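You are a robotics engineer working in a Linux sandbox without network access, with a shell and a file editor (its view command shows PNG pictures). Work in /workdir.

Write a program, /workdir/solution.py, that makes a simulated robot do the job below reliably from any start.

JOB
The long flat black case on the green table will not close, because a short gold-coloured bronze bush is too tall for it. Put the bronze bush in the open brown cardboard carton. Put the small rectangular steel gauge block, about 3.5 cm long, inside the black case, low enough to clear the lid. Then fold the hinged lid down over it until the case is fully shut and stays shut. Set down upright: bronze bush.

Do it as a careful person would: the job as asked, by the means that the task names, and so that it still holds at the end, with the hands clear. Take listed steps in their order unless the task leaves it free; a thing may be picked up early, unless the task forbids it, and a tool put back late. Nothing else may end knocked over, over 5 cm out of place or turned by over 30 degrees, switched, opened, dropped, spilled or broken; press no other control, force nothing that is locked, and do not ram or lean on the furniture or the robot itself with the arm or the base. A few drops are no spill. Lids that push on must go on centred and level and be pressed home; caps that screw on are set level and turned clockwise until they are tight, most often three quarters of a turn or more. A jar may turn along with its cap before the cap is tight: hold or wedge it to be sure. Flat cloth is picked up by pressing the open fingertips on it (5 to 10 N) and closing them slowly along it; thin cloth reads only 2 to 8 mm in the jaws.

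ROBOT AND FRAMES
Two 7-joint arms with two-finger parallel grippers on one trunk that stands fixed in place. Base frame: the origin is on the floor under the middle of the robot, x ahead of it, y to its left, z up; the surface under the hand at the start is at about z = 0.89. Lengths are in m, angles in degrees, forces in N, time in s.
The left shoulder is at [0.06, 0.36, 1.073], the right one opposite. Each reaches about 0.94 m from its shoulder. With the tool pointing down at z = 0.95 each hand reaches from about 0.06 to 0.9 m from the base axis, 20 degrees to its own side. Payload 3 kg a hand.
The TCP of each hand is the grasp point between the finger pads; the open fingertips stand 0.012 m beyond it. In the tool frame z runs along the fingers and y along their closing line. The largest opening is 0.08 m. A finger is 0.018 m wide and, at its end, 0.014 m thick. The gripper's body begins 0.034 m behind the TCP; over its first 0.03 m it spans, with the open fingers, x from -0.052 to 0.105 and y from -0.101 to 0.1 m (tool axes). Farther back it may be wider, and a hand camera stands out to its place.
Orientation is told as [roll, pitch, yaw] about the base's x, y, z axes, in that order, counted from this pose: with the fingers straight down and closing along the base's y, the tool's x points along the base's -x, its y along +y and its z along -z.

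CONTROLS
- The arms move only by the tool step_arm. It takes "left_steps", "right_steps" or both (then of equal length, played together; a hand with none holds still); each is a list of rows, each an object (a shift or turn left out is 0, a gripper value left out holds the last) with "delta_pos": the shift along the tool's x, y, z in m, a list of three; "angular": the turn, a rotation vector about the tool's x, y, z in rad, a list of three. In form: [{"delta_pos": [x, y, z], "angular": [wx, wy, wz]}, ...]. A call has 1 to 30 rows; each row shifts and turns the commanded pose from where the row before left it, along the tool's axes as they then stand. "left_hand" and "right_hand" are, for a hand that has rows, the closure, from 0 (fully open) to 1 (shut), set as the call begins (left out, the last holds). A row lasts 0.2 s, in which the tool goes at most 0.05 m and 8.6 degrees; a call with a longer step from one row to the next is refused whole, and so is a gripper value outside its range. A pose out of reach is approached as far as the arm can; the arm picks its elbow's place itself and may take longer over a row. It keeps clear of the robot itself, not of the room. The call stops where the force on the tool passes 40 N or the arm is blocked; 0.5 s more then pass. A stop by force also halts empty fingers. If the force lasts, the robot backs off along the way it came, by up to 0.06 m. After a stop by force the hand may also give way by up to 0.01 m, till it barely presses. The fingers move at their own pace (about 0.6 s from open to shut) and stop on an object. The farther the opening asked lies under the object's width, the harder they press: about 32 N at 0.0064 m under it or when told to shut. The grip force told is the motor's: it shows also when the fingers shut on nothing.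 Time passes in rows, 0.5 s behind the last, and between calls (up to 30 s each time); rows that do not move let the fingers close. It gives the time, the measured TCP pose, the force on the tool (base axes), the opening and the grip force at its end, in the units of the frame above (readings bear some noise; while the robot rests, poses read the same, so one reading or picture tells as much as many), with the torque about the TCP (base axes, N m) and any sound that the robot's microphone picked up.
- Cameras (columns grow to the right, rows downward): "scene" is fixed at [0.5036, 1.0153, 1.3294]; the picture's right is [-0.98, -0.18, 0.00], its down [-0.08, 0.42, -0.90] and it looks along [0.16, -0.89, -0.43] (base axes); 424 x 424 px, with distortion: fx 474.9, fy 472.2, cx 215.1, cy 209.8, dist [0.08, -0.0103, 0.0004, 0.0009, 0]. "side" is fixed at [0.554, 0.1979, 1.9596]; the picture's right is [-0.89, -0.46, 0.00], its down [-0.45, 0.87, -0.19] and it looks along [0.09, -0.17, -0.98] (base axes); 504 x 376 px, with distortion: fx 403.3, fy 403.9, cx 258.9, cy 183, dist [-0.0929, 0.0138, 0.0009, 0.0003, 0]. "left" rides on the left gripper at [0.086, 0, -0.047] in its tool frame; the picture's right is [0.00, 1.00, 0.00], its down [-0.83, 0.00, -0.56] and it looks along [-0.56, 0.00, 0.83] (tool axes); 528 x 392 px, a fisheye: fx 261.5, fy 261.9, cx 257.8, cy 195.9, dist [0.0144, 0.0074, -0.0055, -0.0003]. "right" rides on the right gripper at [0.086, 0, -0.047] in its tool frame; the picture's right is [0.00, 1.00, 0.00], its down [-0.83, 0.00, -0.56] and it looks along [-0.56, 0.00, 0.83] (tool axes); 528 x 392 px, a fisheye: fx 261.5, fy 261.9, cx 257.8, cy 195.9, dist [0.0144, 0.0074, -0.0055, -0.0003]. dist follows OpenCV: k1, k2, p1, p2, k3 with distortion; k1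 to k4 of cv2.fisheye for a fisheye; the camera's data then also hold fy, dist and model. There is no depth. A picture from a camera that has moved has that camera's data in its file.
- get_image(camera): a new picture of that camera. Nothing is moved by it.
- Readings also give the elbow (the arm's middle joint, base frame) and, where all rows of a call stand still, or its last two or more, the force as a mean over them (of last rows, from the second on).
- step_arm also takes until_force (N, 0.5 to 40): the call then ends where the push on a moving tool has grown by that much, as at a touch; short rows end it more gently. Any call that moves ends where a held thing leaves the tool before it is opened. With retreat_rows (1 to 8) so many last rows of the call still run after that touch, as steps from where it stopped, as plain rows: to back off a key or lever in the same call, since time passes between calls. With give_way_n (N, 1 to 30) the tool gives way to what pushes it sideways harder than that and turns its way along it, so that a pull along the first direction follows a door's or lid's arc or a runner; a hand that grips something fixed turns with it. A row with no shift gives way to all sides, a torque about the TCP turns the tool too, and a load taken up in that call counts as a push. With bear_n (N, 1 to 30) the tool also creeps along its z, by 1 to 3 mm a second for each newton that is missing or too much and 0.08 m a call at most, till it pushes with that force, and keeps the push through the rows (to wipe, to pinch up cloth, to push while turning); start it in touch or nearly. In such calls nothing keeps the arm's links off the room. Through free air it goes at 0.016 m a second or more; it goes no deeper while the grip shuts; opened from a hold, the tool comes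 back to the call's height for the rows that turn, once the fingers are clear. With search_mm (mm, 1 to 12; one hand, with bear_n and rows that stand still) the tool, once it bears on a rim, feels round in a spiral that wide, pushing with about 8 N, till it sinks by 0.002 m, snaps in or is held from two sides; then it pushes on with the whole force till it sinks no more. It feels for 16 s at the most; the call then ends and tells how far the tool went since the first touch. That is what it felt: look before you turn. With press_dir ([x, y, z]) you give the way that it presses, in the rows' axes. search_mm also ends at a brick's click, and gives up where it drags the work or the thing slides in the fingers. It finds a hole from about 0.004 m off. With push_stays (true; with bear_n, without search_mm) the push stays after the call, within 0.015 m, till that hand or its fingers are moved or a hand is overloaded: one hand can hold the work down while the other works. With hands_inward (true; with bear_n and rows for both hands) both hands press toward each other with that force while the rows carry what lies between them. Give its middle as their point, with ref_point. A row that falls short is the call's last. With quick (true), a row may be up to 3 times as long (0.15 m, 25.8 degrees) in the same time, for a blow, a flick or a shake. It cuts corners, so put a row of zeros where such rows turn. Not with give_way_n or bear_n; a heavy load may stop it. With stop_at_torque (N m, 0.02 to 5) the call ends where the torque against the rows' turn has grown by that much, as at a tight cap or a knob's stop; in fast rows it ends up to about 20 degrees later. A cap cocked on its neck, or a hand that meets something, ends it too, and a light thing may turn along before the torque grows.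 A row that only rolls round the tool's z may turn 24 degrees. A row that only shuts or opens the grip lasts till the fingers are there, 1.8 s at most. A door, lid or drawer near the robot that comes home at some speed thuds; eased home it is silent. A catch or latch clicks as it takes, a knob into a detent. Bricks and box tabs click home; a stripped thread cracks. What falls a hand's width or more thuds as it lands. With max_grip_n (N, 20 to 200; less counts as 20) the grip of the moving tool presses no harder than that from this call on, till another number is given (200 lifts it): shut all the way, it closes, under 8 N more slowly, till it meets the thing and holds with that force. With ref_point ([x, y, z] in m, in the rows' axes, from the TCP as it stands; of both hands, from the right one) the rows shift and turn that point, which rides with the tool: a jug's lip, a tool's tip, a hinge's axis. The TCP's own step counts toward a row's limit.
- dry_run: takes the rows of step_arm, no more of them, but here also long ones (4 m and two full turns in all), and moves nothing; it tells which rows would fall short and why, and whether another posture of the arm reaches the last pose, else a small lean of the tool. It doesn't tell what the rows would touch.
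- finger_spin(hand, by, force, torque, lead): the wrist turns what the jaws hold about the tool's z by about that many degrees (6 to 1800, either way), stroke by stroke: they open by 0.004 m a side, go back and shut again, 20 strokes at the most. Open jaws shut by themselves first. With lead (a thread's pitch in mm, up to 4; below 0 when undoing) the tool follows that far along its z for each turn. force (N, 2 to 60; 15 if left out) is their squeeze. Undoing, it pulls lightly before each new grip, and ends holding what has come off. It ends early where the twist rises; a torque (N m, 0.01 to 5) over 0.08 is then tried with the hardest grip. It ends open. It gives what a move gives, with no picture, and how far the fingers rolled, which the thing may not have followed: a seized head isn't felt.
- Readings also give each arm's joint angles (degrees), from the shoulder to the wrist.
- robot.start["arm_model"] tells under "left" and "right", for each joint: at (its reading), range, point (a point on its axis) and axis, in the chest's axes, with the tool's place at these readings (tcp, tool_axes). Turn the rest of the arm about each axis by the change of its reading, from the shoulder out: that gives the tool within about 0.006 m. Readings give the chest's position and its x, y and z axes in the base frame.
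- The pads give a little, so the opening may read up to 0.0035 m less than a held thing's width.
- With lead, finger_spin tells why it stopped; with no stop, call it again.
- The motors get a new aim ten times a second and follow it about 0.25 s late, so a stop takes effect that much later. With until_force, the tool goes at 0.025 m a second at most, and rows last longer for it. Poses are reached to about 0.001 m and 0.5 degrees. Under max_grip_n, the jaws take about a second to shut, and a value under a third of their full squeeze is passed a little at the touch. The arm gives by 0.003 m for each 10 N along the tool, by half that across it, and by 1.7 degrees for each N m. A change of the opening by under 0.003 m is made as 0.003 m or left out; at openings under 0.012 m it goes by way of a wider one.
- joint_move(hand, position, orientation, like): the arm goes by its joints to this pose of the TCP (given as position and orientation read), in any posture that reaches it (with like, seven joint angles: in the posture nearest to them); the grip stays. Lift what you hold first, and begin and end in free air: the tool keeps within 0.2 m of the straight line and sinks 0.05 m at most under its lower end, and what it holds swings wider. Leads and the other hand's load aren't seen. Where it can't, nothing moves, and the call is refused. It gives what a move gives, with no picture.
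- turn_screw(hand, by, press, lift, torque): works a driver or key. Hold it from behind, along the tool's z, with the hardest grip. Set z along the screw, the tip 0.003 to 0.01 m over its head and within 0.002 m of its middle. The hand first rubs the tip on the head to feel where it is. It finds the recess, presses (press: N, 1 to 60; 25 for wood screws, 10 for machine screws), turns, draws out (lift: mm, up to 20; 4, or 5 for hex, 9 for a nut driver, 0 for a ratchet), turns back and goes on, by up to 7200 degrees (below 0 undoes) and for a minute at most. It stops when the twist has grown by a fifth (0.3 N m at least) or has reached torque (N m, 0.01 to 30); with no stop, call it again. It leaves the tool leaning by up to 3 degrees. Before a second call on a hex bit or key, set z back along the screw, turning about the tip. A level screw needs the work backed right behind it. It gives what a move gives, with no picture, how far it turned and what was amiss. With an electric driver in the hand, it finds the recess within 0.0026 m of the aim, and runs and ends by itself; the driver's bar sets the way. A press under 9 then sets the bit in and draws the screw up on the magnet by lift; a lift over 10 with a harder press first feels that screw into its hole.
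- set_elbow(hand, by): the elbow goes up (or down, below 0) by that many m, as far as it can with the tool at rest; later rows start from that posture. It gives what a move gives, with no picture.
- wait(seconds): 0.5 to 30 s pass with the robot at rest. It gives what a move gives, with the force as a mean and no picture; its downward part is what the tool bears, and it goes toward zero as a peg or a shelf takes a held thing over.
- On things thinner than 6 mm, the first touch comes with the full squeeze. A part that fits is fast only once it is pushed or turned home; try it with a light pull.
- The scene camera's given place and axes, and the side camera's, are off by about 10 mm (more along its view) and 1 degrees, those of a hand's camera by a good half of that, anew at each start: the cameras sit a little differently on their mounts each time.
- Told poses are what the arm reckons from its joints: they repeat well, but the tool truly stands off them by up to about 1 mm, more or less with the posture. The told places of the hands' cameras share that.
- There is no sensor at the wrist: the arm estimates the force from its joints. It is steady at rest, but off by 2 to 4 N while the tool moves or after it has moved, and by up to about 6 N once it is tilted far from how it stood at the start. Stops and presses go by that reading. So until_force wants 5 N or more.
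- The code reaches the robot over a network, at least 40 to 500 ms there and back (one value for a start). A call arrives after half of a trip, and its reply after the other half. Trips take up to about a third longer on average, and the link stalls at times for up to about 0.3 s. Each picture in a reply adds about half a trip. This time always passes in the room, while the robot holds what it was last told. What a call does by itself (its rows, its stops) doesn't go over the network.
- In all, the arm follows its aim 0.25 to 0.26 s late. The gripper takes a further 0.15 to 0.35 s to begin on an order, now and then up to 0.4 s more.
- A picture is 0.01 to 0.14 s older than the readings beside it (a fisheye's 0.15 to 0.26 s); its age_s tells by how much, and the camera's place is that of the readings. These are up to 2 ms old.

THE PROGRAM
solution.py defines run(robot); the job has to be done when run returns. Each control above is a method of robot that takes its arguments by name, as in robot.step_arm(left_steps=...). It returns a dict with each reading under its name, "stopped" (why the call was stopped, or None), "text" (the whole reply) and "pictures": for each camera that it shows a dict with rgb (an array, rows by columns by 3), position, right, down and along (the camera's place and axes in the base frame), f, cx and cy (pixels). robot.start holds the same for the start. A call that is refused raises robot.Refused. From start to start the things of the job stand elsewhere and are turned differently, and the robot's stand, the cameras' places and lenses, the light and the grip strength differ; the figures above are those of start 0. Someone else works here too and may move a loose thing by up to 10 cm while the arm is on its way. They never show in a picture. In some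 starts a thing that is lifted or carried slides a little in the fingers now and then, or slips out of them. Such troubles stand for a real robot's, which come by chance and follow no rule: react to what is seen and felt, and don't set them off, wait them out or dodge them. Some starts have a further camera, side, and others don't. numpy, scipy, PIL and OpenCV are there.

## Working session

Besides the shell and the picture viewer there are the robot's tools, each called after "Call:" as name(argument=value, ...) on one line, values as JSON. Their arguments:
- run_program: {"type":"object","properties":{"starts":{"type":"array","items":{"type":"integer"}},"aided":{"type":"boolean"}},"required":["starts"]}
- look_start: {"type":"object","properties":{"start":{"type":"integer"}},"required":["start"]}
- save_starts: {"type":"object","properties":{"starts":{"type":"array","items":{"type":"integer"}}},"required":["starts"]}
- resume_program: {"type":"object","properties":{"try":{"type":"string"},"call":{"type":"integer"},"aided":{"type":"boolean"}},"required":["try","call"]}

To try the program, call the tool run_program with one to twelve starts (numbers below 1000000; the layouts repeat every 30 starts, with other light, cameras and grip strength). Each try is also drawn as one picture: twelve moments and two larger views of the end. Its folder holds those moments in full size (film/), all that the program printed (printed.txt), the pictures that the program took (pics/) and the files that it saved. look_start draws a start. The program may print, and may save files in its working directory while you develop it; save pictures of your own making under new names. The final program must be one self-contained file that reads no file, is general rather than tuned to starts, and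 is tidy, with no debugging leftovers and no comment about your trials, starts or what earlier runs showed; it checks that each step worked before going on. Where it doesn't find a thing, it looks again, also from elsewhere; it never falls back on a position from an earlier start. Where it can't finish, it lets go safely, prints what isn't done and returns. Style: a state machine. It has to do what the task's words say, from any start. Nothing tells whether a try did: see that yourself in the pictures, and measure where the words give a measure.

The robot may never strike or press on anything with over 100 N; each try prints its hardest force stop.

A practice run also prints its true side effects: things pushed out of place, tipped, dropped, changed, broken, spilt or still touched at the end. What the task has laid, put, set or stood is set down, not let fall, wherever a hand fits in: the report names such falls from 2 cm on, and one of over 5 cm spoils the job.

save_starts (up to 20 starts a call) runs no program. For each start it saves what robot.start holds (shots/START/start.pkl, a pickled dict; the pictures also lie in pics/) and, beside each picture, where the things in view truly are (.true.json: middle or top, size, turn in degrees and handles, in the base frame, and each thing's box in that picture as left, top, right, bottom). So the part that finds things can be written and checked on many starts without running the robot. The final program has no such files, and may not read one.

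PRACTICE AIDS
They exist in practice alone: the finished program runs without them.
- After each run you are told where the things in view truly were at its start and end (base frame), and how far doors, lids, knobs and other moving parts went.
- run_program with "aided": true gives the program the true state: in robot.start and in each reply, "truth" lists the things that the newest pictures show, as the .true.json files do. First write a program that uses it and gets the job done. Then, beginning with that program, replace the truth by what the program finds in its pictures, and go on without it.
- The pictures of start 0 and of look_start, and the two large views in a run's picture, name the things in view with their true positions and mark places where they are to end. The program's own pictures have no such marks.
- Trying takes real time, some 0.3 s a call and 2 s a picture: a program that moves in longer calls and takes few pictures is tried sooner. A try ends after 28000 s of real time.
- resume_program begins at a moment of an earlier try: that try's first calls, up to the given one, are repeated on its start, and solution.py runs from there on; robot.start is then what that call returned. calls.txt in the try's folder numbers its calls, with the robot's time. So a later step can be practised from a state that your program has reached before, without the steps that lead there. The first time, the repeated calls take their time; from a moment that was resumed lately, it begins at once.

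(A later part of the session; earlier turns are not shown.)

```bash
        travel = np.zeros(len(local))
        travel[:2 * len(FINGER)] = np.repeat((0.5, -0.5), len(FINGER))
        spread = np.multiply.outer(np.broadcast_to(opening, len(p)), travel)
        hand = p[:, None] + local[:, :3] @ axes.swapaxes(1, 2) + spread[..., None] * axes[:, None, :, 1]
        wrist, inward = self.wrist(p, axes[..., 2])
        across, forearm = np.cross(inward, axes[..., 2]), unit(self.shoulder - wrist)
        links = [wrist + 0.07 * step * across for step in (-1, 0, 1)] + [wrist + 0.08 * step * forearm for step in (1, 2, 3)]
        points = np.concatenate([hand, np.stack(links, axis=1)], axis=1)
        radii = np.concatenate([local[:, 3], np.full(len(links), WRIST_RADIUS)])
        return np.min(scene.gaps(points, np.arange(len(radii)) < len(working)) - radii, axis=1)

    def strain(self, scene, poses, opening, load=None, stages=((0.0, 0.0),), gap=(0.003, 0.016)):
        """The cost of each pose for being tight or at the arm's limits; infinite where it won't do.

        Each is also tried at the `stages`: so much higher and so much farther back.
        """
        p, axes = stacked(poses)
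        opening = np.broadcast_to(opening, len(p))
        twist = self.twist(p, axes)
        cost = (shortfall(np.minimum(twist - TWIST_RANGE[0], TWIST_RANGE[1] - twist), 0, 30)
                + 2 * shortfall(self.spare_reach(p, axes), 0.002, 0.03))
        tightness = np.where(np.isfinite(cost), 0.0, np.inf)
        for up, back in stages:
            left = np.flatnonzero(np.isfinite(tightness))
            if len(left):
                staged = p[left] + up * UP - back * axes[left, :, 2]
                gaps = self.clearance(scene, staged, axes[left], opening[left], load)
                tightness[left] = np.maximum(tightness[left], shortfall(gaps, *gap))
        return cost + 3 * tightness

    # Ways through free air

    def raised(self, pose, height):
        """A pose lifted to a height, and drawn toward the shoulder as far as the reach asks."""
        if height <= pose.p[2]:
            return pose
        pose = pose.shifted((height - pose.p[2]) * UP)
        lack = 0.01 - self.spare_reach(pose.p, pose.axes)
        return pose.shifted(1.1 * max(lack, 0) * heading(azimuth(self.shoulder - pose.p)))

    def between(self, first, second):
        """The poses on a straight way that keeps the last joint within its range."""
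        twists = [self.twist(pose.p, pose.axes) for pose in (first, second)]
        z0, z1 = first.axes[:, 2], second.axes[:, 2]
        turn = np.hypot(twists[1] - twists[0], np.degrees(np.arccos(min(z0 @ z1, 1.0))))
        count = 1 + int(max(np.linalg.norm(second.p - first.p) / 0.024, turn / 7))
        return [self.twisted(first.p + share * (second.p - first.p), unit(z0 + share * (z1 - z0)),
                             twists[0] + share * (twists[1] - twists[0])) for share in np.linspace(0, 1, count + 1)]

    def route(self, scene, goal, opening):
        """The lowest way to a goal, up, across and down, that keeps well clear of the things."""
        def gaps(leg):
            return self.clearance(scene, *stacked(leg), opening, self.load)

        best, widest = None, -np.inf
        for height in np.arange(TABLE_Z + 0.07, TABLE_Z + 0.4, 0.02):
            stops = [self.pose, self.raised(self.pose, height), self.raised(goal, height), goal]
            up, across, down = (self.between(*pair) for pair in zip(stops, stops[1:]))
            if scene is None:
                return up + across + down
            rising, sinking = gaps(up), gaps(down)
            margin = min(gaps(across).min() - 0.025, rising.min() - 0.6 * min(rising[0], 0.025),
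                         sinking.min() - 0.6 * min(sinking[-1], 0.025), self.spare_reach(*stacked(across)).min())
            if margin > widest:
                best, widest = up + up[-1:] + across + down[:1] + down, margin
            if margin >= 0:
                break
        if widest < -0.015:
            raise Setback("there is no clear way for the hand")
        return best

    # Moving and looking

    def read(self, reply):
        turn = Rotation.from_euler("xyz", reply[f"{self.side}_orientation"], degrees=True).as_matrix()
        self.pose = Pose(np.array(reply[f"{self.side}_position"]), turn @ tool_axes(90))
        self.opening = reply[f"{self.side}_gripper_width"]
        self.force = np.array(reply[f"{self.side}_ft_force"])
        self.heard += str(reply.get("heard") or "")
        if self.load is not None and self.opening < EMPTY_JAWS:
            self.load = None
            raise Setback("the part has slipped out of the fingers")

    def rows(self, path, pace):
        """Rows for step_arm from the present pose along a path; a repeated pose makes a pause."""
        poses = [self.pose]
        for target in path:
            last = poses[-1]
            turn = np.degrees(np.linalg.norm(last.turn_to(target)))
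            count = 1 + int(max(np.linalg.norm(target.p - last.p) / pace, turn / 8.4))
            poses += [last.toward(target, (index + 1) / count) for index in range(count)]
        return [dict(delta_pos=first.to_local(second.p).tolist(), angular=first.turn_to(second).tolist())
                for first, second in zip(poses, poses[1:])]

    def follow(self, path, pace, opening=None, **options):
        """Follows a path at `pace` m a row. Returns whether it got through without a stop."""
        if opening is not None:
            options[f"{self.side}_hand"] = float(np.clip(1 - opening / FULL_OPENING, 0, 1))
        rows = self.rows(path, pace)
        for index in range(0, len(rows), 30):
            reply = self.robot.step_arm(**{f"{self.side}_steps": rows[index:index + 30]}, **options)
            self.read(reply)
            if reply["stopped"]:
                return False
        return True

    def move(self, path, pace, opening=None, **options):
        """Follows a path, and makes sure that the hand has arrived."""
        if not self.follow(path + path[-1:], pace, opening, **options):
            raise Setback("the hand was stopped on its way")
        if np.linalg.norm(self.pose.p - path[-1].p) > 0.005 or np.linalg.norm(self.pose.turn_to(path[-1])) > 0.07:
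            raise Setback("the hand fell short")

    def travel(self, scene, goal, opening=None):
        """Goes to a goal through free air; empty fingers are set to `opening` on the way."""
        opening = None if self.load is not None else opening
        self.move(self.route(scene, goal, max(opening or 0, self.opening)), 0.03, opening)

    def set_jaws(self, opening):
        self.follow([self.pose] * 2, 1.0, opening)

    def view(self, picture):
        return View(self.camera, picture, self.pose, self.opening, self.load)

    def look(self):
        return self.view(self.robot.get_image(camera=self.side)["pictures"][self.side])
E
cat > src/p6_plan.py <<'E'


# ---------------------------------------------------------------- planning

# The way in to a grasp or a resting place, from its end outward: how much higher and farther back.
WAY_IN = ((0.0, 0.0), (0.015, 0.0), (0.015, 0.027), (0.015, 0.055))


def way_in(pose):
    """The poses that lead to a grasp or a resting place, the outermost first."""
    return [pose.shifted(up * UP).backed(back) for up, back in WAY_IN[::-1]]


def tip_drop(lean):
    """How far the fingers' lowest corner is under the TCP."""
    return TIP_LENGTH * np.cos(np.radians(lean)) + TIP_HALF_WIDTH * abs(np.sin(np.radians(lean)))


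@dataclass(frozen=True, eq=False)
class Grasp:
    held: Thing             # the part as it lies once the jaws are shut
    pose: Pose
    opening: float
    widths: tuple           # between which the shut jaws must read
    lean: float             # of the hand when it sets the part down
    cost: float
    stands_up: bool = False

    def load(self):
        return self.pose.to_local(self.held.solids()[0])

    def resting_pose(self, spot, closing):
        """The hand's pose when the part rests on a spot."""
        axes = tool_axes(closing, self.lean)
        corners = self.corners @ axes.T
        return Pose(spot - (*corners[:, :2].mean(axis=0), corners[:, 2].min()), axes)

    corners = cached_property(load)


def block_grasps(block):
    """Across the block's width or its length; jaws that are askew turn it as they shut."""
    sideways = [(90, skew, shift, block.width, BLOCK_LENGTH) for skew in range(-48, 49, 8) for shift in (0, -0.008, 0.008)]
    endways = [(0, skew, 0, BLOCK_LENGTH, block.width) for skew in (-7, 0, 7)]
    for (turn, skew, shift, width, length), flip, lean, play in itertools.product(
            sideways + endways, (0, 180), (25, 18, 9, 0, -10, -20, -28, -35, -41, -46, -50), (0.011, 0.006)):
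        sine, cosine = abs(np.sin(np.radians(skew))), np.cos(np.radians(skew))
        span = width * cosine + (length + 2 * abs(shift)) * sine
        middle = block.frame.to_base((shift, 0, block.floor - TABLE_Z + TIP_GAP + tip_drop(lean)))
        cost = ((skew / 24) ** 2 + (lean / 45) ** 2 + 25 * abs(shift) + (0.011 - play) * 100 + 0.5 * (turn == 0))
        yield Grasp(replace(block, yaw=block.yaw + skew), Pose(middle, tool_axes(block.yaw + turn + flip + skew, lean)),
                    span + 2 * play, (width - 0.004, span + 0.004), lean, cost)


def bush_grasps(bush):
    """Across the bush. One that lies is stood up by leaning the hand the other way."""
    widths, lowest = (BUSH_DIAMETER - 0.004, BUSH_HEIGHT + 0.003), bush.floor + TIP_GAP
    if bush.upright:
        for closing, lean, depth, play in itertools.product(
                range(0, 360, 10), (22, 14, 7, 0, -10, -22, -35), (0.019, 0.015, 0.011), (0.012, 0.006)):
            middle = np.array([bush.x, bush.y, bush.floor + BUSH_HEIGHT - depth + tip_drop(lean)])
            cost = (lean / 30) ** 2 + (0.019 - depth) * 70 + (0.012 - play) * 100
            yield Grasp(bush, Pose(middle, tool_axes(closing, lean)), BUSH_DIAMETER + 2 * play, widths, lean, cost)
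        return
    for flip, skew, play in itertools.product((90, 270), (-12, 0, 12), (0.012, 0.006)):
        closing, held = bush.yaw + flip + skew, replace(bush, yaw=bush.yaw + skew)
        for lean, later in ((-50, 25), (-45, 25), (-50, 18), (25, -50), (18, -50), (0, 0), (-20, -20), (15, 15)):
            stands_up = lean != later
            toward_top = 0.004 * np.sign(lean - later) * heading(closing + 90)
            middle = np.array([bush.x, bush.y, lowest + tip_drop(lean)]) + toward_top
            cost = (skew / 15) ** 2 + (0.012 - play) * 100 + ((75 - abs(lean - later)) / 12 if stands_up else 4)
            yield Grasp(held, Pose(middle, tool_axes(closing, lean)), BUSH_DIAMETER + 2 * play, widths, later, cost,
                        stands_up)


def case_spots(case):
    """Pairs of a resting place and its cost."""
    return [(case.frame.to_base((along, across, CASE_FLOOR)), 3 * abs(along) + 20 * abs(across))
            for along in (0, -0.04, 0.04, -0.08, 0.08) for across in (0, 0.01, 0.02, -0.01)]


def carton_spots(scene, views):
    grid, room = scene.free_floor(views)
    spots = scene.carton.frame.to_base(list(itertools.product(
        np.arange(-0.125, 0.13, 0.025), (-0.035, -0.018, 0, 0.018, 0.035), [CARTON_FLOOR])))
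    costs = 4 * shortfall(grid.read(room, spots), 0.03, 0.07)
    return [(spots[index], costs[index]) for index in np.argsort(costs)[:30] if np.isfinite(costs[index])]


def table_spots(scene, part):
    """Bare places on which a part can be put down for a better grasp."""
    spots = scene.table.grid.points()[::10, ::10].reshape(-1, 3)
    spots = spots[scene.table.grid.read(scene.table.room, spots) > 0.04]
    way = np.linalg.norm(spots - part.frame.p, axis=-1)
    costs = (shortfall(np.min([box.distance(spots) for box in scene.boxes], axis=0), 0.045, 0.13) + way
             + shortfall(REACH - nearest_shoulder(spots), 0.12, 0.25))
    return [(spots[index], costs[index]) for index in np.argsort(costs)[:30] if np.isfinite(costs[index])]


class Planner:
    """Chooses poses for the arms, and keeps away from those that have failed."""

    def __init__(self, arms):
        self.arms = arms
        self.failed = []

    def costs(self, arm, scene, poses, opening, load=None, **limits):
        costs = arm.strain(scene, poses, opening, load, **limits)
        p, axes = stacked(poses)
        for pose in (pose for side, pose in self.failed if side == arm.side):
            alike = np.sum(axes * pose.axes, axis=(1, 2)) > 1 + 2 * np.cos(np.radians(12))
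            costs += 4 * (alike & (np.linalg.norm(p - pose.p, axis=-1) < 0.03))
        return costs

    def placings(self, scene, arm, grasp, spots):
        """Pairs of a cost and a pose in which a grasped part rests on one of the spots, the best first."""
        options = [(cost, grasp.resting_pose(spot, closing))
                   for spot, cost in spots for closing in scene.case.yaw + np.arange(0, 360, 12)]
        if not options:
            return []
        costs, poses = zip(*options)
        costs = costs + self.costs(arm, scene, poses, grasp.opening, grasp.corners, stages=WAY_IN)
        return [(costs[index], poses[index]) for index in np.argsort(costs) if np.isfinite(costs[index])]

    def transfer(self, scene, part, spots, finished):
        """The cost, arm and grasp of the best way to bring a part to one of the spots.

        With `finished`, it has to come to rest there the right way up.
        """
        grasps = list(block_grasps(part) if isinstance(part, Block) else bush_grasps(part))
        grasps = [grasp for grasp in grasps if part.upright or grasp.stands_up or not finished]
        poses, openings = [grasp.pose for grasp in grasps], np.array([grasp.opening for grasp in grasps])
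        options = [(grasp.cost + cost, arm, grasp) for arm in self.arms
                   for grasp, cost in zip(grasps, self.costs(arm, scene, poses, openings, stages=WAY_IN))]
        best, placing_costs = (np.inf, None, None), {}
        floor = min((cost for _, cost in spots), default=np.inf)
        for cost, arm, grasp in sorted(options, key=lambda option: option[0]):
            if cost + floor + 0.1 >= best[0]:
                break
            alike = (arm.side, grasp.lean, round(grasp.pose.p[2], 3))
            if alike not in placing_costs:
                placing_costs[alike] = next(iter(self.placings(scene, arm, grasp, spots)), (np.inf,))[0]
            if cost + placing_costs[alike] < best[0]:
                best = (cost + placing_costs[alike], arm, grasp)
        return best

    def lookout(self, scene, arms, point, distances, eyes_before):
        """The arm and pose for a good picture of a point, from another side than the earlier ones."""
        poses, eyes, costs = [], [], []
        for closing, lean, slant, distance in itertools.product(
                range(0, 360, 20), (0, -15, -30, 15, 30), (5, 20, 35), distances):
            axes = tool_axes(closing, lean)
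            sight = axes @ (-np.sin(np.radians(slant)), 0, np.cos(np.radians(slant)))
            eyes.append(point - distance * sight)
            poses.append(Pose(eyes[-1] - axes @ CAMERA_PLACE, axes))
            costs.append(4 * (1 + sight[2]) + 6 * distance + (lean / 60) ** 2 + (slant < 10) * 0.2)
        eyes = np.array(eyes)
        costs = np.where(scene.in_sight(eyes, point), costs, np.inf)
        for eye in eyes_before:
            costs += 2 * ramp(np.linalg.norm(unit(eyes - point) - unit(eye - point), axis=-1), 0.5, 0.1)
        options = []
        for rank, arm in enumerate(arms):
            turn = np.abs(arm.twist(*stacked(poses)) - arm.twist(arm.pose.p, arm.pose.axes))
            total = costs + self.costs(arm, scene, poses, FULL_OPENING, gap=(0.03, 0.05)) + turn / 250 + 0.7 * rank
            options.append((total.min(), arm, poses[np.argmin(total)]))
        cost, arm, pose = min(options, key=lambda option: option[0])
        return (arm, pose) if np.isfinite(cost) else (None, None)

    def lid_stroke(self, scene, goal):
        """The arm and path with which shut fingertips swing the lid to an angle; it begins above the lid."""
        case = scene.case
        behind = 1 if goal < case.lid else -1
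        start = case.lid + 20 * behind
        angles = np.linspace(start, goal, 2 + int(abs(goal - start) / 7))
        options = []
        for arm, along, turn in itertools.product(self.arms, (0, -0.05, 0.05, -0.1, 0.1), (0, 180)):
            contact = (along, LID_CONTACT, LID_THICKNESS * (behind > 0))
            offset = TIP_LENGTH * UP - behind * TIP_HALF_WIDTH * case.frame.axes[:, 1]
            path = [Pose(replace(case, lid=angle).lid_frame.to_base(contact) + offset, tool_axes(case.yaw + turn))
                    for angle in angles]
            path.insert(0, arm.raised(path[0], TABLE_Z + 0.16))
            costs = self.costs(arm, scene.with_lid(0), path, 0.0)
            options.append((costs.max() + 8 * abs(along), arm, path))
        cost, arm, path = min(options, key=lambda option: option[0])
        if not np.isfinite(cost):
            raise Setback("no hand can reach the lid")
        return arm, path
E
cat > src/p7_job.py <<'E'


# ---------------------------------------------------------------- the job

class State(Enum):
    """Each state is run by the method of Job that its value names."""
    SURVEY = "survey"
    SEARCH = "search"
    INSPECT = "inspect"
    PLAN = "plan"
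    SWING_LID = "swing_lid"
    GRASP = "grasp"
    CARRY = "carry"
    SET_DOWN = "set_down"
    SHUT_LID = "shut_lid"
    CHECK_LID = "check_lid"
    RECOVER = "recover"
    END = "end"


MOST_VISITS = {State.SURVEY: 7, State.INSPECT: 45, State.SWING_LID: 5, State.GRASP: 16, State.SHUT_LID: 5}
STEPS = ("the bronze bush is not standing in the carton", "the gauge block is not in the case", "the case is not shut")


class Job:
    def __init__(self, robot):
        self.robot = robot
        self.arms = [Arm(robot, side) for side in ("right", "left")]
        self.planner = Planner(self.arms)
        self.arm = self.arms[0]     # the arm at work
        self.step = 0               # the index of the first of STEPS that is still to do
        self.scene = None
        self.views = []             # the pictures of the last survey
        self.surveys = 0
        self.leads = []             # places at which to look for the part
        self.part = None
        self.grip = None
        self.direct = True          # whether the part goes straight to its container, or by way of the table
        self.was_set_down = False
        self.target = None          # the pose that the hand is working toward
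        self.lid_goal = None

    def run(self):
        state, visits = State.SURVEY, Counter()
        while state is not State.END:
            visits[state] += 1
            if visits[state] > MOST_VISITS.get(state, 25):
                break
            try:
                state = getattr(self, state.value)()
            except (Setback, self.robot.Refused) as trouble:
                print(f"{state.value}: {trouble}")
                state = State.RECOVER
        self.end()

    # Helpers

    @property
    def kind(self):
        return (Bush, Block)[self.step]

    @property
    def container(self):
        return (self.scene.carton, self.scene.case)[self.step]

    def go_on(self):
        """The state in which the job goes on after a survey, a setback or a finished step."""
        if self.scene is None:
            return State.SURVEY
        if self.arm.load is not None:
            return State.CARRY
        if self.step < 2:
            return State.INSPECT if self.leads else State.SEARCH
        return State.SHUT_LID if self.step == 2 else State.END

    def park(self, arm):
        place = (arm.shoulder + 0.36 * heading(25 * arm.sign)) * (1, 1, 0) + (TABLE_Z + 0.36) * UP
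        if arm.load is None and np.linalg.norm(arm.pose.p - place) > 0.02:
            arm.travel(self.scene, Pose(place, tool_axes(90)), FULL_OPENING)

    def use(self, arm):
        """Gives an arm the table: the other one goes out of its way."""
        self.arm = self.arms[1 - self.arms.index(arm)]
        self.park(self.arm)
        self.arm = arm

    def look(self):
        """A picture from where the hand stands; the case and the carton must still be in their places."""
        view = self.arm.look()
        if self.scene.contradicted_by(view):
            self.views = []
            raise Setback("the case or the carton is not as it was")
        return view

    def look_at(self, point, count, distances=(0.17, 0.2, 0.24)):
        views = []
        arms = sorted(self.arms, key=lambda arm: np.linalg.norm(point - arm.shoulder) - 0.12 * (arm is self.arm))
        for _ in range(count):
            arm, pose = self.planner.lookout(self.scene, arms, point, distances, [view.pose().p for view in views])
            if arm is not None:
                self.use(arm)
                self.target = pose
                arm.travel(self.scene, pose, FULL_OPENING)
                views.append(self.look())
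        self.target = None
        return views

    def spots(self, scene, direct):
        if not direct:
            return table_spots(scene, self.part)
        return carton_spots(scene, self.views) if self.kind is Bush else case_spots(scene.case)

    def is_home(self, part):
        return self.container.holds(part) and part.upright

    def finish_step(self):
        self.step += 1
        self.leads, self.was_set_down = [], False
        return self.go_on()

    # The states

    def survey(self):
        """Sweeps both cameras over the table and finds the case, the carton and the clutter."""
        earlier, holder = self.scene, self.arm if self.arm.load is not None else None
        views = [] if self.surveys else [arm.view(self.robot.start["pictures"][arm.side]) for arm in self.arms]
        self.surveys += 1
        for swing in (0, 22, -22):
            for arm in sorted(self.arms, key=lambda arm: arm is holder):
                self.use(arm)
                for twist, radius, height in ((70, 0.6, 0.26), (0, 0.66, 0.24), (-70, 0.62, 0.26)):
                    place = arm.shoulder + radius * heading(arm.outward + swing * arm.sign)
                    arm.travel(self.scene, arm.twisted(place * (1, 1, 0) + (TABLE_Z + height) * UP, -UP, twist), FULL_OPENING)
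                    views.append(arm.look())
            if earlier is None:
                calibrate(views)
            case = find_case(views, earlier and earlier.case)
            carton = case and find_carton(views, case.solids())
            if carton:
                self.scene = Scene(Table.seen_in(views, case.solids() + carton.solids()), case, carton)
                self.views, self.leads = views, []
                return self.go_on()
        raise Setback("the case or the carton is not to be seen")

    def search(self):
        """Lists the places where the part seems to lie, and then those that were hard to see."""
        fits = self.scene.search(self.kind, self.views)
        self.leads = [part.frame.p for part, score in fits[:3] if score > 0.25] + self.scene.blind_spots(5)
        return State.INSPECT

    def inspect(self):
        """Looks closely at the next lead. This also checks a part that has been set down."""
        if not self.leads:
            return State.SURVEY
        lead = self.leads.pop(0)
        views = self.look_at(lead + 0.012 * UP, 2)
        part = best_of(self.scene.search(self.kind, views, lead), 0.4)
        if part is None:
            return State.INSPECT
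        self.part, self.leads = part, []
        return self.finish_step() if self.was_set_down and self.is_home(part) else State.PLAN

    def plan(self):
        """Takes the easiest way: straight or by way of the table, with the lid as it is or swung."""
        lid = self.scene.case.lid
        swings = [(lid, 0.0)] + [(angle, 2.5 + (LID_OPEN - angle) / 20) for angle in LID_STOPS if abs(angle - lid) > 6]
        ways = [(extra + 1.5 * (not direct), angle, direct) for angle, extra in swings for direct in (True, False)]
        least, best = np.inf, None
        for extra, angle, direct in sorted(ways):
            if extra < least:
                scene = self.scene.with_lid(angle)
                cost, arm, grasp = self.planner.transfer(scene, self.part, self.spots(scene, direct), direct)
                if cost + extra < least:
                    least, best = cost + extra, (angle, direct, arm, grasp)
        if best is None:
            print(f"No hand can take the {self.part.name}.")
            return self.finish_step() if self.is_home(self.part) else State.END
        self.lid_goal, self.direct, arm, self.grip = best
        self.leads = [self.part.frame.p]
        if self.lid_goal != lid:
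            return State.SWING_LID
        self.use(arm)
        return State.GRASP

    def push_lid(self, goal):
        arm, path = self.planner.lid_stroke(self.scene, goal)
        self.use(arm)
        self.target = path[1]
        arm.travel(self.scene, path[0], 0.0)
        self.look()
        self.views, views = [], self.views      # if the stroke fails, the lid's angle is unknown
        arm.move(path[1:], 0.012, until_force=12)
        self.scene, self.views, self.target = self.scene.with_lid(goal), views, None

    def swing_lid(self):
        """Swings the lid part of the way, to make room for the hand."""
        away = 0.008 * np.sign(self.lid_goal - self.scene.case.lid) * self.scene.case.frame.axes[:, 1]
        self.push_lid(self.lid_goal)
        clear = self.arm.pose.shifted(away)
        self.arm.move([clear, clear, self.arm.raised(clear, TABLE_Z + 0.17)], 0.012)
        self.look()
        return State.INSPECT

    def grasp(self):
        arm, grip, self.target = self.arm, self.grip, self.grip.pose
        path = way_in(grip.pose)
        arm.travel(self.scene, path[0], grip.opening)
        in_front = self.scene.in_front(self.scene.container_of(self.part))
        seen, score = fit_part(self.part, [self.look()], in_front, any_posture=False)
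        if score < 0.15 or seen.gap_to(self.part) > 0.008:
            self.target = None
            raise Setback(f"the {self.part.name} is no longer where it was")
        self.was_set_down = False
        arm.move(path[1:], 0.02, until_force=10)
        arm.set_jaws(0.0)
        if not grip.widths[0] < arm.opening < grip.widths[1]:
            arm.set_jaws(grip.opening)
            raise Setback(f"the jaws have not got the {self.part.name}")
        arm.load, self.target = grip.corners, None
        arm.move(path[-2::-1], 0.012)
        return State.CARRY

    def carry(self):
        """Brings the part over its resting place and sees that this is still there."""
        placings = self.planner.placings(self.scene, self.arm, self.grip, self.spots(self.scene, self.direct))
        if not placings and self.direct:
            self.direct = False
            return State.CARRY
        if not placings:
            return State.END
        self.target = placings[0][1]
        self.arm.travel(self.scene, way_in(self.target)[0])
        self.look()
        return State.SET_DOWN

    def set_down(self):
        arm, path = self.arm, way_in(self.target)
        arm.move(path[1:-1], 0.02, until_force=10)
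        for _ in range(2):
            arm.follow([self.target.shifted(-0.006 * UP)], 0.0015, until_force=6)
            if arm.pose.p[2] < self.target.p[2] + 0.003:
                break
        if arm.pose.p[2] > self.target.p[2] + 0.012:
            raise Setback("the part has met something above its resting place")
        self.leads = [arm.pose.to_base(arm.load.mean(axis=0)) * (1, 1, 0) + TABLE_Z * UP]
        arm.load, self.target, self.was_set_down = None, None, True
        arm.set_jaws(max(self.grip.opening, arm.opening + 0.012))
        arm.move(path[-2::-1], 0.012)
        return State.INSPECT

    def shut_lid(self):
        """Folds the lid down and presses it, a little harder each time, till its catch takes."""
        self.push_lid(12.0)
        arm, self.arm.heard = self.arm, ""
        self.scene = self.scene.with_lid(0.0)
        above, resting = arm.pose, arm.force[2]
        shut_z = TABLE_Z + CASE_SIZE[2] + LID_THICKNESS + TIP_LENGTH
        arm.follow([above.shifted((shut_z + 0.004 - above.p[2]) * UP)], 0.004)
        for _ in range(8):
            if "click" in arm.heard or arm.force[2] - resting > LID_PRESS:
                break
            arm.follow([arm.pose.shifted(-0.003 * UP)], 0.002)
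        latched = "click" in arm.heard or abs(arm.pose.p[2] - shut_z) < 0.0025
        arm.follow([above, arm.raised(above, TABLE_Z + 0.12)], 0.012)
        if not latched:
            raise Setback("the lid's catch has not taken")
        return State.CHECK_LID

    def check_lid(self):
        views = self.look_at(self.scene.case.frame.p + 0.035 * UP, 1, (0.24, 0.28))
        case = best_of([fit_case(replace(self.scene.case, lid=angle), views) for angle in (0, 40, 80)], 0.3)
        if case is None or case.lid > 12:
            self.views = []
            raise Setback("the lid has not stayed down")
        return self.finish_step()

    def recover(self):
        """Backs the hand off, notes what has failed, and finds out where to go on."""
        arm = self.arm
        if self.target is not None and self.views:
            self.planner.failed.append((arm.side, self.target))
        self.target = None
        if self.step < 2 and self.grip is not None and arm.opening < EMPTY_JAWS:
            self.leads.insert(0, arm.pose.p * (1, 1, 0) + TABLE_Z * UP)
        clear = arm.pose.backed(float(np.clip(TABLE_Z + 0.09 - arm.pose.p[2], 0, 0.06)))
        arm.follow([clear, clear], 0.012)
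        return self.go_on() if self.views else State.SURVEY

    def end(self):
        """Sets down what is still held, takes the hands away and tells what is not done."""
        for arm in self.arms:
            try:
                if arm.load is not None:
                    arm.follow([arm.pose.shifted((TABLE_Z - arm.pose.p[2]) * UP)], 0.003, until_force=6)
                    arm.load = None
                    arm.set_jaws(arm.opening + 0.015)
                    arm.follow([arm.pose.backed(0.07)], 0.012)
                self.park(arm)
            except (Setback, self.robot.Refused) as trouble:
                print(f"end: {trouble}")
        print("Not done: " + "; ".join(STEPS[self.step:]) + "." if self.step < len(STEPS) else "The job is done.")


def run(robot):
    Job(robot).run()
E
python3 - <<'E'
def sub(p,*pairs):
    s=open(p).read()
    for a,b in pairs:
        assert s.count(a)==1,(p,a,s.count(a))
        s=s.replace(a,b)
    open(p,'w').write(s)
sub('src/p1_head.py',
("import itertools\nfrom dataclasses import dataclass, replace\nfrom functools import cached_property, lru_cache\n","import itertools\nfrom collections import Counter\nfrom dataclasses import dataclass, replace\nfrom enum import Enum\nfrom functools import cached_property, lru_cache\n"),
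('SIDES = ("left", "right")\n',''),
("""BLOCK_LENGTH, BLOCK_SIDES = 0.035, (0.009, 0.014)
""","""BLOCK_LENGTH, BLOCK_SIDES = 0.035, (0.009, 0.014)
SMALL_THING_HEIGHT = 0.026
TRAY_HEIGHT, TRAY_SHADOW = 0.09, 0.028
BOTTLE_HEIGHT, BOTTLE_LABEL_HEIGHT = 0.21, 0.11
"""),
("""# The gripper, in m.
FULL_OPENING = 0.08
TIP_LENGTH, TIP_HALF_WIDTH = 0.012, 0.009
""","""# The robot, in m and degrees.
SHOULDERS = {"left": np.array([0.06, 0.36, 1.073]), "right": np.array([0.06, -0.36, 1.073])}
REACH, ARM_LENGTH = 0.94, 0.7194            # from the shoulder to the TCP and to the wrist
WRIST_BACK, WRIST_OFFSET = 0.2077, 0.088    # the wrist's place behind the TCP and beside the tool's axis
TWIST_RANGE = (-205.0, 115.0)
CAMERA_PLACE = np.array([0.086, 0.0, -0.047])
FULL_OPENING, EMPTY_JAWS = 0.08, 0.004
TIP_LENGTH, TIP_HALF_WIDTH = 0.012, 0.009

# How the work is done.
TIP_GAP = 0.003                             # between the fingertips and the ground at a grasp, in m
LID_CONTACT = 0.083                         # how far from the hinge the fingertips push the lid, in m
LID_STOPS = (100.0, 85.0, 75.0)             # angles at which the lid stays by itself
LID_PRESS = 28.0                            # the hardest press on the lid, in N
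"""),
("""def unit(vector):
    return vector / np.linalg.norm(vector)
""","""def unit(vectors):
    return vectors / np.linalg.norm(vectors, axis=-1, keepdims=True)
"""),
("def tool_axes(closing","@lru_cache(maxsize=4096)\ndef tool_axes(closing"),
("""@dataclass(frozen=True, eq=False)
class Pose:""","""def nearest_shoulder(points):
    \"\"\"How far points are from the nearer shoulder, seen from above.\"\"\"
    return np.min([np.linalg.norm((points - shoulder)[..., :2], axis=-1) for shoulder in SHOULDERS.values()], axis=0)


@dataclass(frozen=True, eq=False)
class Pose:"""))
sub('src/p2_view.py',
("def __init__(self, camera, picture, hand, opening):","def __init__(self, camera, picture, hand, opening, load=None):"),
("self._usable_pixels(hand, opening)","self._usable_pixels(hand, opening, load)"),
("""    def _usable_pixels(self, hand, opening):
        \"\"\"Leaves out the lens's dark corners and the hand's own fingers and body.\"\"\"""","""    def _usable_pixels(self, hand, opening, load):
        \"\"\"Leaves out the lens's dark corners and the hand's own fingers, body and load.\"\"\""""),
("""        for low, high in parts:
""","""        if load is not None:
            parts.append((load.min(axis=0) - 0.008, load.max(axis=0) + 0.008))
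        for low, high in parts:
"""))
sub('src/p3_things.py',
("""    def gap_to(self, other):""","""    def changed(self, field, change):
        return replace(self, **{field: getattr(self, field) + change})

    def gap_to(self, other):"""),
("""TABLE_Z + CARTON_FLOOR
""","""TABLE_Z + CARTON_FLOOR
    material, fit_steps = staticmethod(View.brown), dict(x=0.008, y=0.008, yaw=3.0)
"""),
("""TABLE_Z + CASE_FLOOR
""","""TABLE_Z + CASE_FLOOR
    material, fit_steps = staticmethod(View.black), dict(x=0.008, y=0.008, yaw=3.0, lid=6.0)
"""),
("""    name, material = "gauge block", staticmethod(View.grey)
""","""    name, material, upright = "gauge block", staticmethod(View.grey), True
"""),
("trial = replace(thing, **{field: getattr(thing, field) + change})","trial = thing.changed(field, change)"),
("def fit_container(guess, views, material, steps, in_front=()):","def fit_container(guess, views, in_front=()):"),
("seen, share = view.rectify(grid, material(view), z=z)\n            weight","seen, share = view.rectify(grid, guess.material(view), z=z)\n            weight"),
("climb(guess, agreement, steps, 5)","climb(guess, agreement, guess.fit_steps, 5)"),
("""def fit_case(guess, views, in_front=()):
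    return fit_container(guess, views, View.black, dict(x=0.008, y=0.008, yaw=3.0, lid=6.0), in_front)


def fit_carton(guess, views, in_front=()):
    return fit_container(guess, views, View.brown, dict(x=0.008, y=0.008, yaw=3.0), in_front)


""",""),
("""def find_case(views):
    guesses = [Case(x, y, yaw + turn, lid) for x, y, yaw in rectangles(views, View.black, CASE_SIZE, 2)
               for turn in (0, 180) for lid in (LID_OPEN,)]
    return best_of([fit_case(guess, views) for guess in guesses], 0.4)
""","""def find_case(views, earlier=None):
    \"\"\"An earlier sighting tells the hinge's side, which the outline of a shut case does not.\"\"\"
    guesses = [Case(x, y, yaw + turn) for x, y, yaw in rectangles(views, View.black, CASE_SIZE, 2) for turn in (0, 180)]
    if earlier:
        guesses = [replace(guess, lid=lid) for guess in [earlier, *guesses] for lid in (LID_OPEN, 70.0, 5.0)
                   if abs(wrap(guess.yaw - earlier.yaw)) < 90]
    return best_of([fit_container(guess, views) for guess in guesses], 0.4)
"""),
("fit_carton(guess, views, in_front) for","fit_container(guess, views, in_front) for"),
("""def sharpness(view, points):
    \"\"\"How well a view shows level things at these points, from 0 to 1.\"\"\"
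    sight = view.pose().p - points
""","""def sharpness(eye, points):
    \"\"\"How well a camera shows level things at these points, from 0 to 1.\"\"\"
    sight = eye - points
"""),
("sharpness(view, guess.frame.p)","sharpness(view.pose().p, guess.frame.p)"),
("sharpness(view, grid.points(z))","sharpness(view.pose().p, grid.points(z))"))
sub('src/p7_job.py',("fit_case(replace","fit_container(replace"))
E
cat > ed.py <<'E'
def sub(p,*pairs):
    s=open(p).read()
    for a,b in pairs:
        assert s.count(a)==1,(p,a,s.count(a))
        s=s.replace(a,b)
    open(p,'w').write(s)
E
sed -i "s/^from mont import mont/from mont import mont\nSIDES=('left','right')/" dev.py
cat > t_find.py <<'E'
from dev import *
ims=[]
for f in (sys.argv[1:] or sorted(glob.glob('data/s*.pkl'))):
    V,cams,T=load_cal(f);t=time.time();W=V[:8]
    case=find_case(W);carton=find_carton(W,case.solids())
    tab=Table.seen_in(W,case.solids()+carton.solids());S=Scene(tab,case,carton)
    print(f,'case',err(case,T['black gauge case'],-90,360),'%.1f'%case.lid,'carton',err(carton,T['open parts carton'],0,180),'%.1fs'%(time.time()-t),'contra',[int(S.contradicted_by(v)) for v in V])
    for kind,n,off,vs,near in ((Bush,'bronze bush',0,W,None),(Block,'gauge block',90,W,None),(Block,'gauge block',90,V[8:],np.array(T['gauge block']['centre']))):
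        t=time.time();out=[]
        for q,sc in S.search(kind,vs,near)[:4]:
            true=np.hypot(*(np.array(T[n]['centre'][:2])-[q.x,q.y]))<.02
            out.append(('*%s h%.3f '%(err(q,T[n],off,180),q.height) if true else '[%.2f %.2f %s] '%(q.x,q.y,type(S.container_of(q)).__name__[:4]))+'%.2f'%sc)
        print('   ',n[-5:],', '.join(out),'%.1fs'%(time.time()-t))
    im=np.zeros(tab.grid.shape+(3,),np.uint8);im[tab.top]=(60,60,60);im[tab.room>0]=(0,120,0);im[tab.room>.04]=(0,200,0)
    for d,c in zip((tab.small_things,tab.trays,tab.bottles),((200,200,200),(0,0,255),(255,100,0))): im[d==0]=c
    g,fr=S.free_floor(W);im[g.read(fr,tab.grid.points())>0]=(0,120,200);im[g.read(fr,tab.grid.points())>.05]=(0,220,255)
    cv2.circle(im,tuple(tab.grid.cell(np.array(T['gauge block']['centre'])).astype(int)),3,(255,0,255),-1)
    for b in S.blind_spots(5): cv2.circle(im,tuple(tab.grid.cell(b).astype(int)),5,(255,255,255),1)
    cv2.polylines(im,[cv2.convexHull(tab.grid.cell(case.body().corners()).astype(np.int32))],True,(255,255,0))
    ims.append(im[::-1,130:].copy())
cv2.imwrite('pics/a.png',mont(ims,3 if len(ims)<=6 else 6,1.2 if len(ims)<=6 else .8))
E
python3 t_find.py
```

```text
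data/s0.pkl case (-3.5 -1.5 0.0) 102.8 carton (-2.0 4.0 -0.9) 2.0s contra [0, 0, 0, 0, 0, 0, 0, 0, 0, 0, 0]
     bush *(1.5 0.4 -66.2) h0.025 0.88, *(0.9 1.0 -73.8) h0.025 0.81, [0.73 0.35 Cart] 0.53, [0.77 0.25 Cart] 0.50 3.8s
    block *(0.5 0.8 1.0) h0.014 0.77, [0.75 0.32 Cart] 0.37, [0.65 0.36 None] 0.34, [0.53 0.39 None] 0.27 2.1s
    block *(-1.0 1.1 1.0) h0.014 0.83, [0.96 0.36 None] 0.28, [0.77 0.28 Cart] 0.27, [0.76 0.30 Cart] 0.19 0.4s
data/s1.pkl case (-0.5 -2.0 -0.8) 105.0 carton (-1.0 4.5 -0.2) 1.8s contra [0, 0, 0, 0, 0, 0, 0, 0, 0, 0, 0]
     bush *(1.5 -2.9 -67.5) h0.025 0.87, *(1.4 -2.4 -67.5) h0.025 0.86, [0.72 0.40 Cart] 0.68, [0.72 0.40 Cart] 0.68 2.4s
    block *(0.0 -1.0 0.5) h0.014 0.78, [0.73 0.37 Cart] 0.58, [0.52 0.30 None] 0.40, [0.92 -0.18 None] 0.34 2.0s
    block *(-0.1 -1.0 0.5) h0.014 0.85, [0.66 -0.08 Case] 0.26, [0.67 -0.03 Case] 0.20, [0.71 -0.01 None] 0.00 0.2s
data/s11.pkl case (-2.0 -0.5 -0.4) 99.4 carton (3.0 2.0 -0.4) 1.8s contra [0, 0, 0, 0, 0, 0, 0, 0, 0, 0, 0]
     bush *(0.4 0.8 -25.0) h0.025 0.86, [0.69 -0.12 Cart] 0.52, [0.69 -0.12 Cart] 0.52, [0.56 -0.07 None] 0.37 3.9s
    block *(0.7 0.4 1.0) h0.014 0.82, [0.65 -0.14 Cart] 0.35, [0.68 -0.81 None] 0.33, [0.61 -0.16 Cart] 0.19 1.9s
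    block *(0.4 0.9 1.0) h0.014 0.80, [0.75 -0.65 None] 0.19, [0.48 -0.61 Case] 0.00 0.2s
data/s12.pkl case (-4.0 -1.5 -0.4) 103.5 carton (-2.5 -2.5 0.2) 1.8s contra [0, 0, 0, 0, 0, 0, 0, 0, 0, 0, 0]
     bush *(1.4 -1.8 -70.0) h0.025 0.87, *(0.7 -0.0 -62.5) h0.025 0.83, [0.54 0.10 Cart] 0.52, [0.54 0.23 Cart] 0.26 2.9s
    block *(-0.6 -0.9 -1.2) h0.014 0.77, [0.54 0.17 Cart] 0.63, [0.54 0.17 Cart] 0.62, [0.54 0.13 Cart] 0.28 1.9s
    block *(-0.5 0.6 0.0) h0.014 0.74, [0.92 -0.12 None] 0.25, [0.78 -0.04 Case] 0.00 0.3s
data/s16.pkl case (1.5 -2.5 -0.8) 103.5 carton (-2.0 3.0 -1.2) 2.0s contra [0, 0, 0, 0, 0, 0, 0, 0, 0, 0, 0]
     bush *(0.4 -2.6 -57.5) h0.025 0.88, *(0.3 -2.5 -81.2) h0.025 0.88, [0.72 0.45 Cart] 0.51, [0.72 0.45 Cart] 0.41 2.5s
    block *(-1.3 -0.0 -1.2) h0.014 0.65, [0.82 -0.12 None] 0.38, [0.76 -0.43 None] 0.36, [0.67 0.53 Cart] 0.34 1.7s
    block *(-1.3 -0.6 -1.2) h0.014 0.60, [0.81 -0.12 None] 0.29, [0.83 -0.05 Case] 0.00 0.2s
data/s7.pkl case (2.0 -2.0 0.0) 102.8 carton (1.5 2.0 0.0) 1.9s contra [0, 0, 0, 0, 0, 0, 0, 0, 0, 0, 0]
     bush *(1.1 0.4 -82.5) h0.025 0.84, *(1.3 -0.1 -75.0) h0.025 0.84, [0.74 0.27 Cart] 0.35, [0.76 0.28 Cart] 0.31 3.2s
    block *(0.6 -0.0 -0.5) h0.014 0.70, [0.84 0.31 Cart] 0.65, [0.95 0.32 None] 0.41, [0.95 0.34 None] 0.38 2.6s
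    block *(1.4 -0.1 2.0) h0.014 0.70, *(1.3 0.3 2.0) h0.014 0.70, [0.66 -0.07 Case] 0.35, [0.78 -0.10 Case] 0.00 0.3s
```

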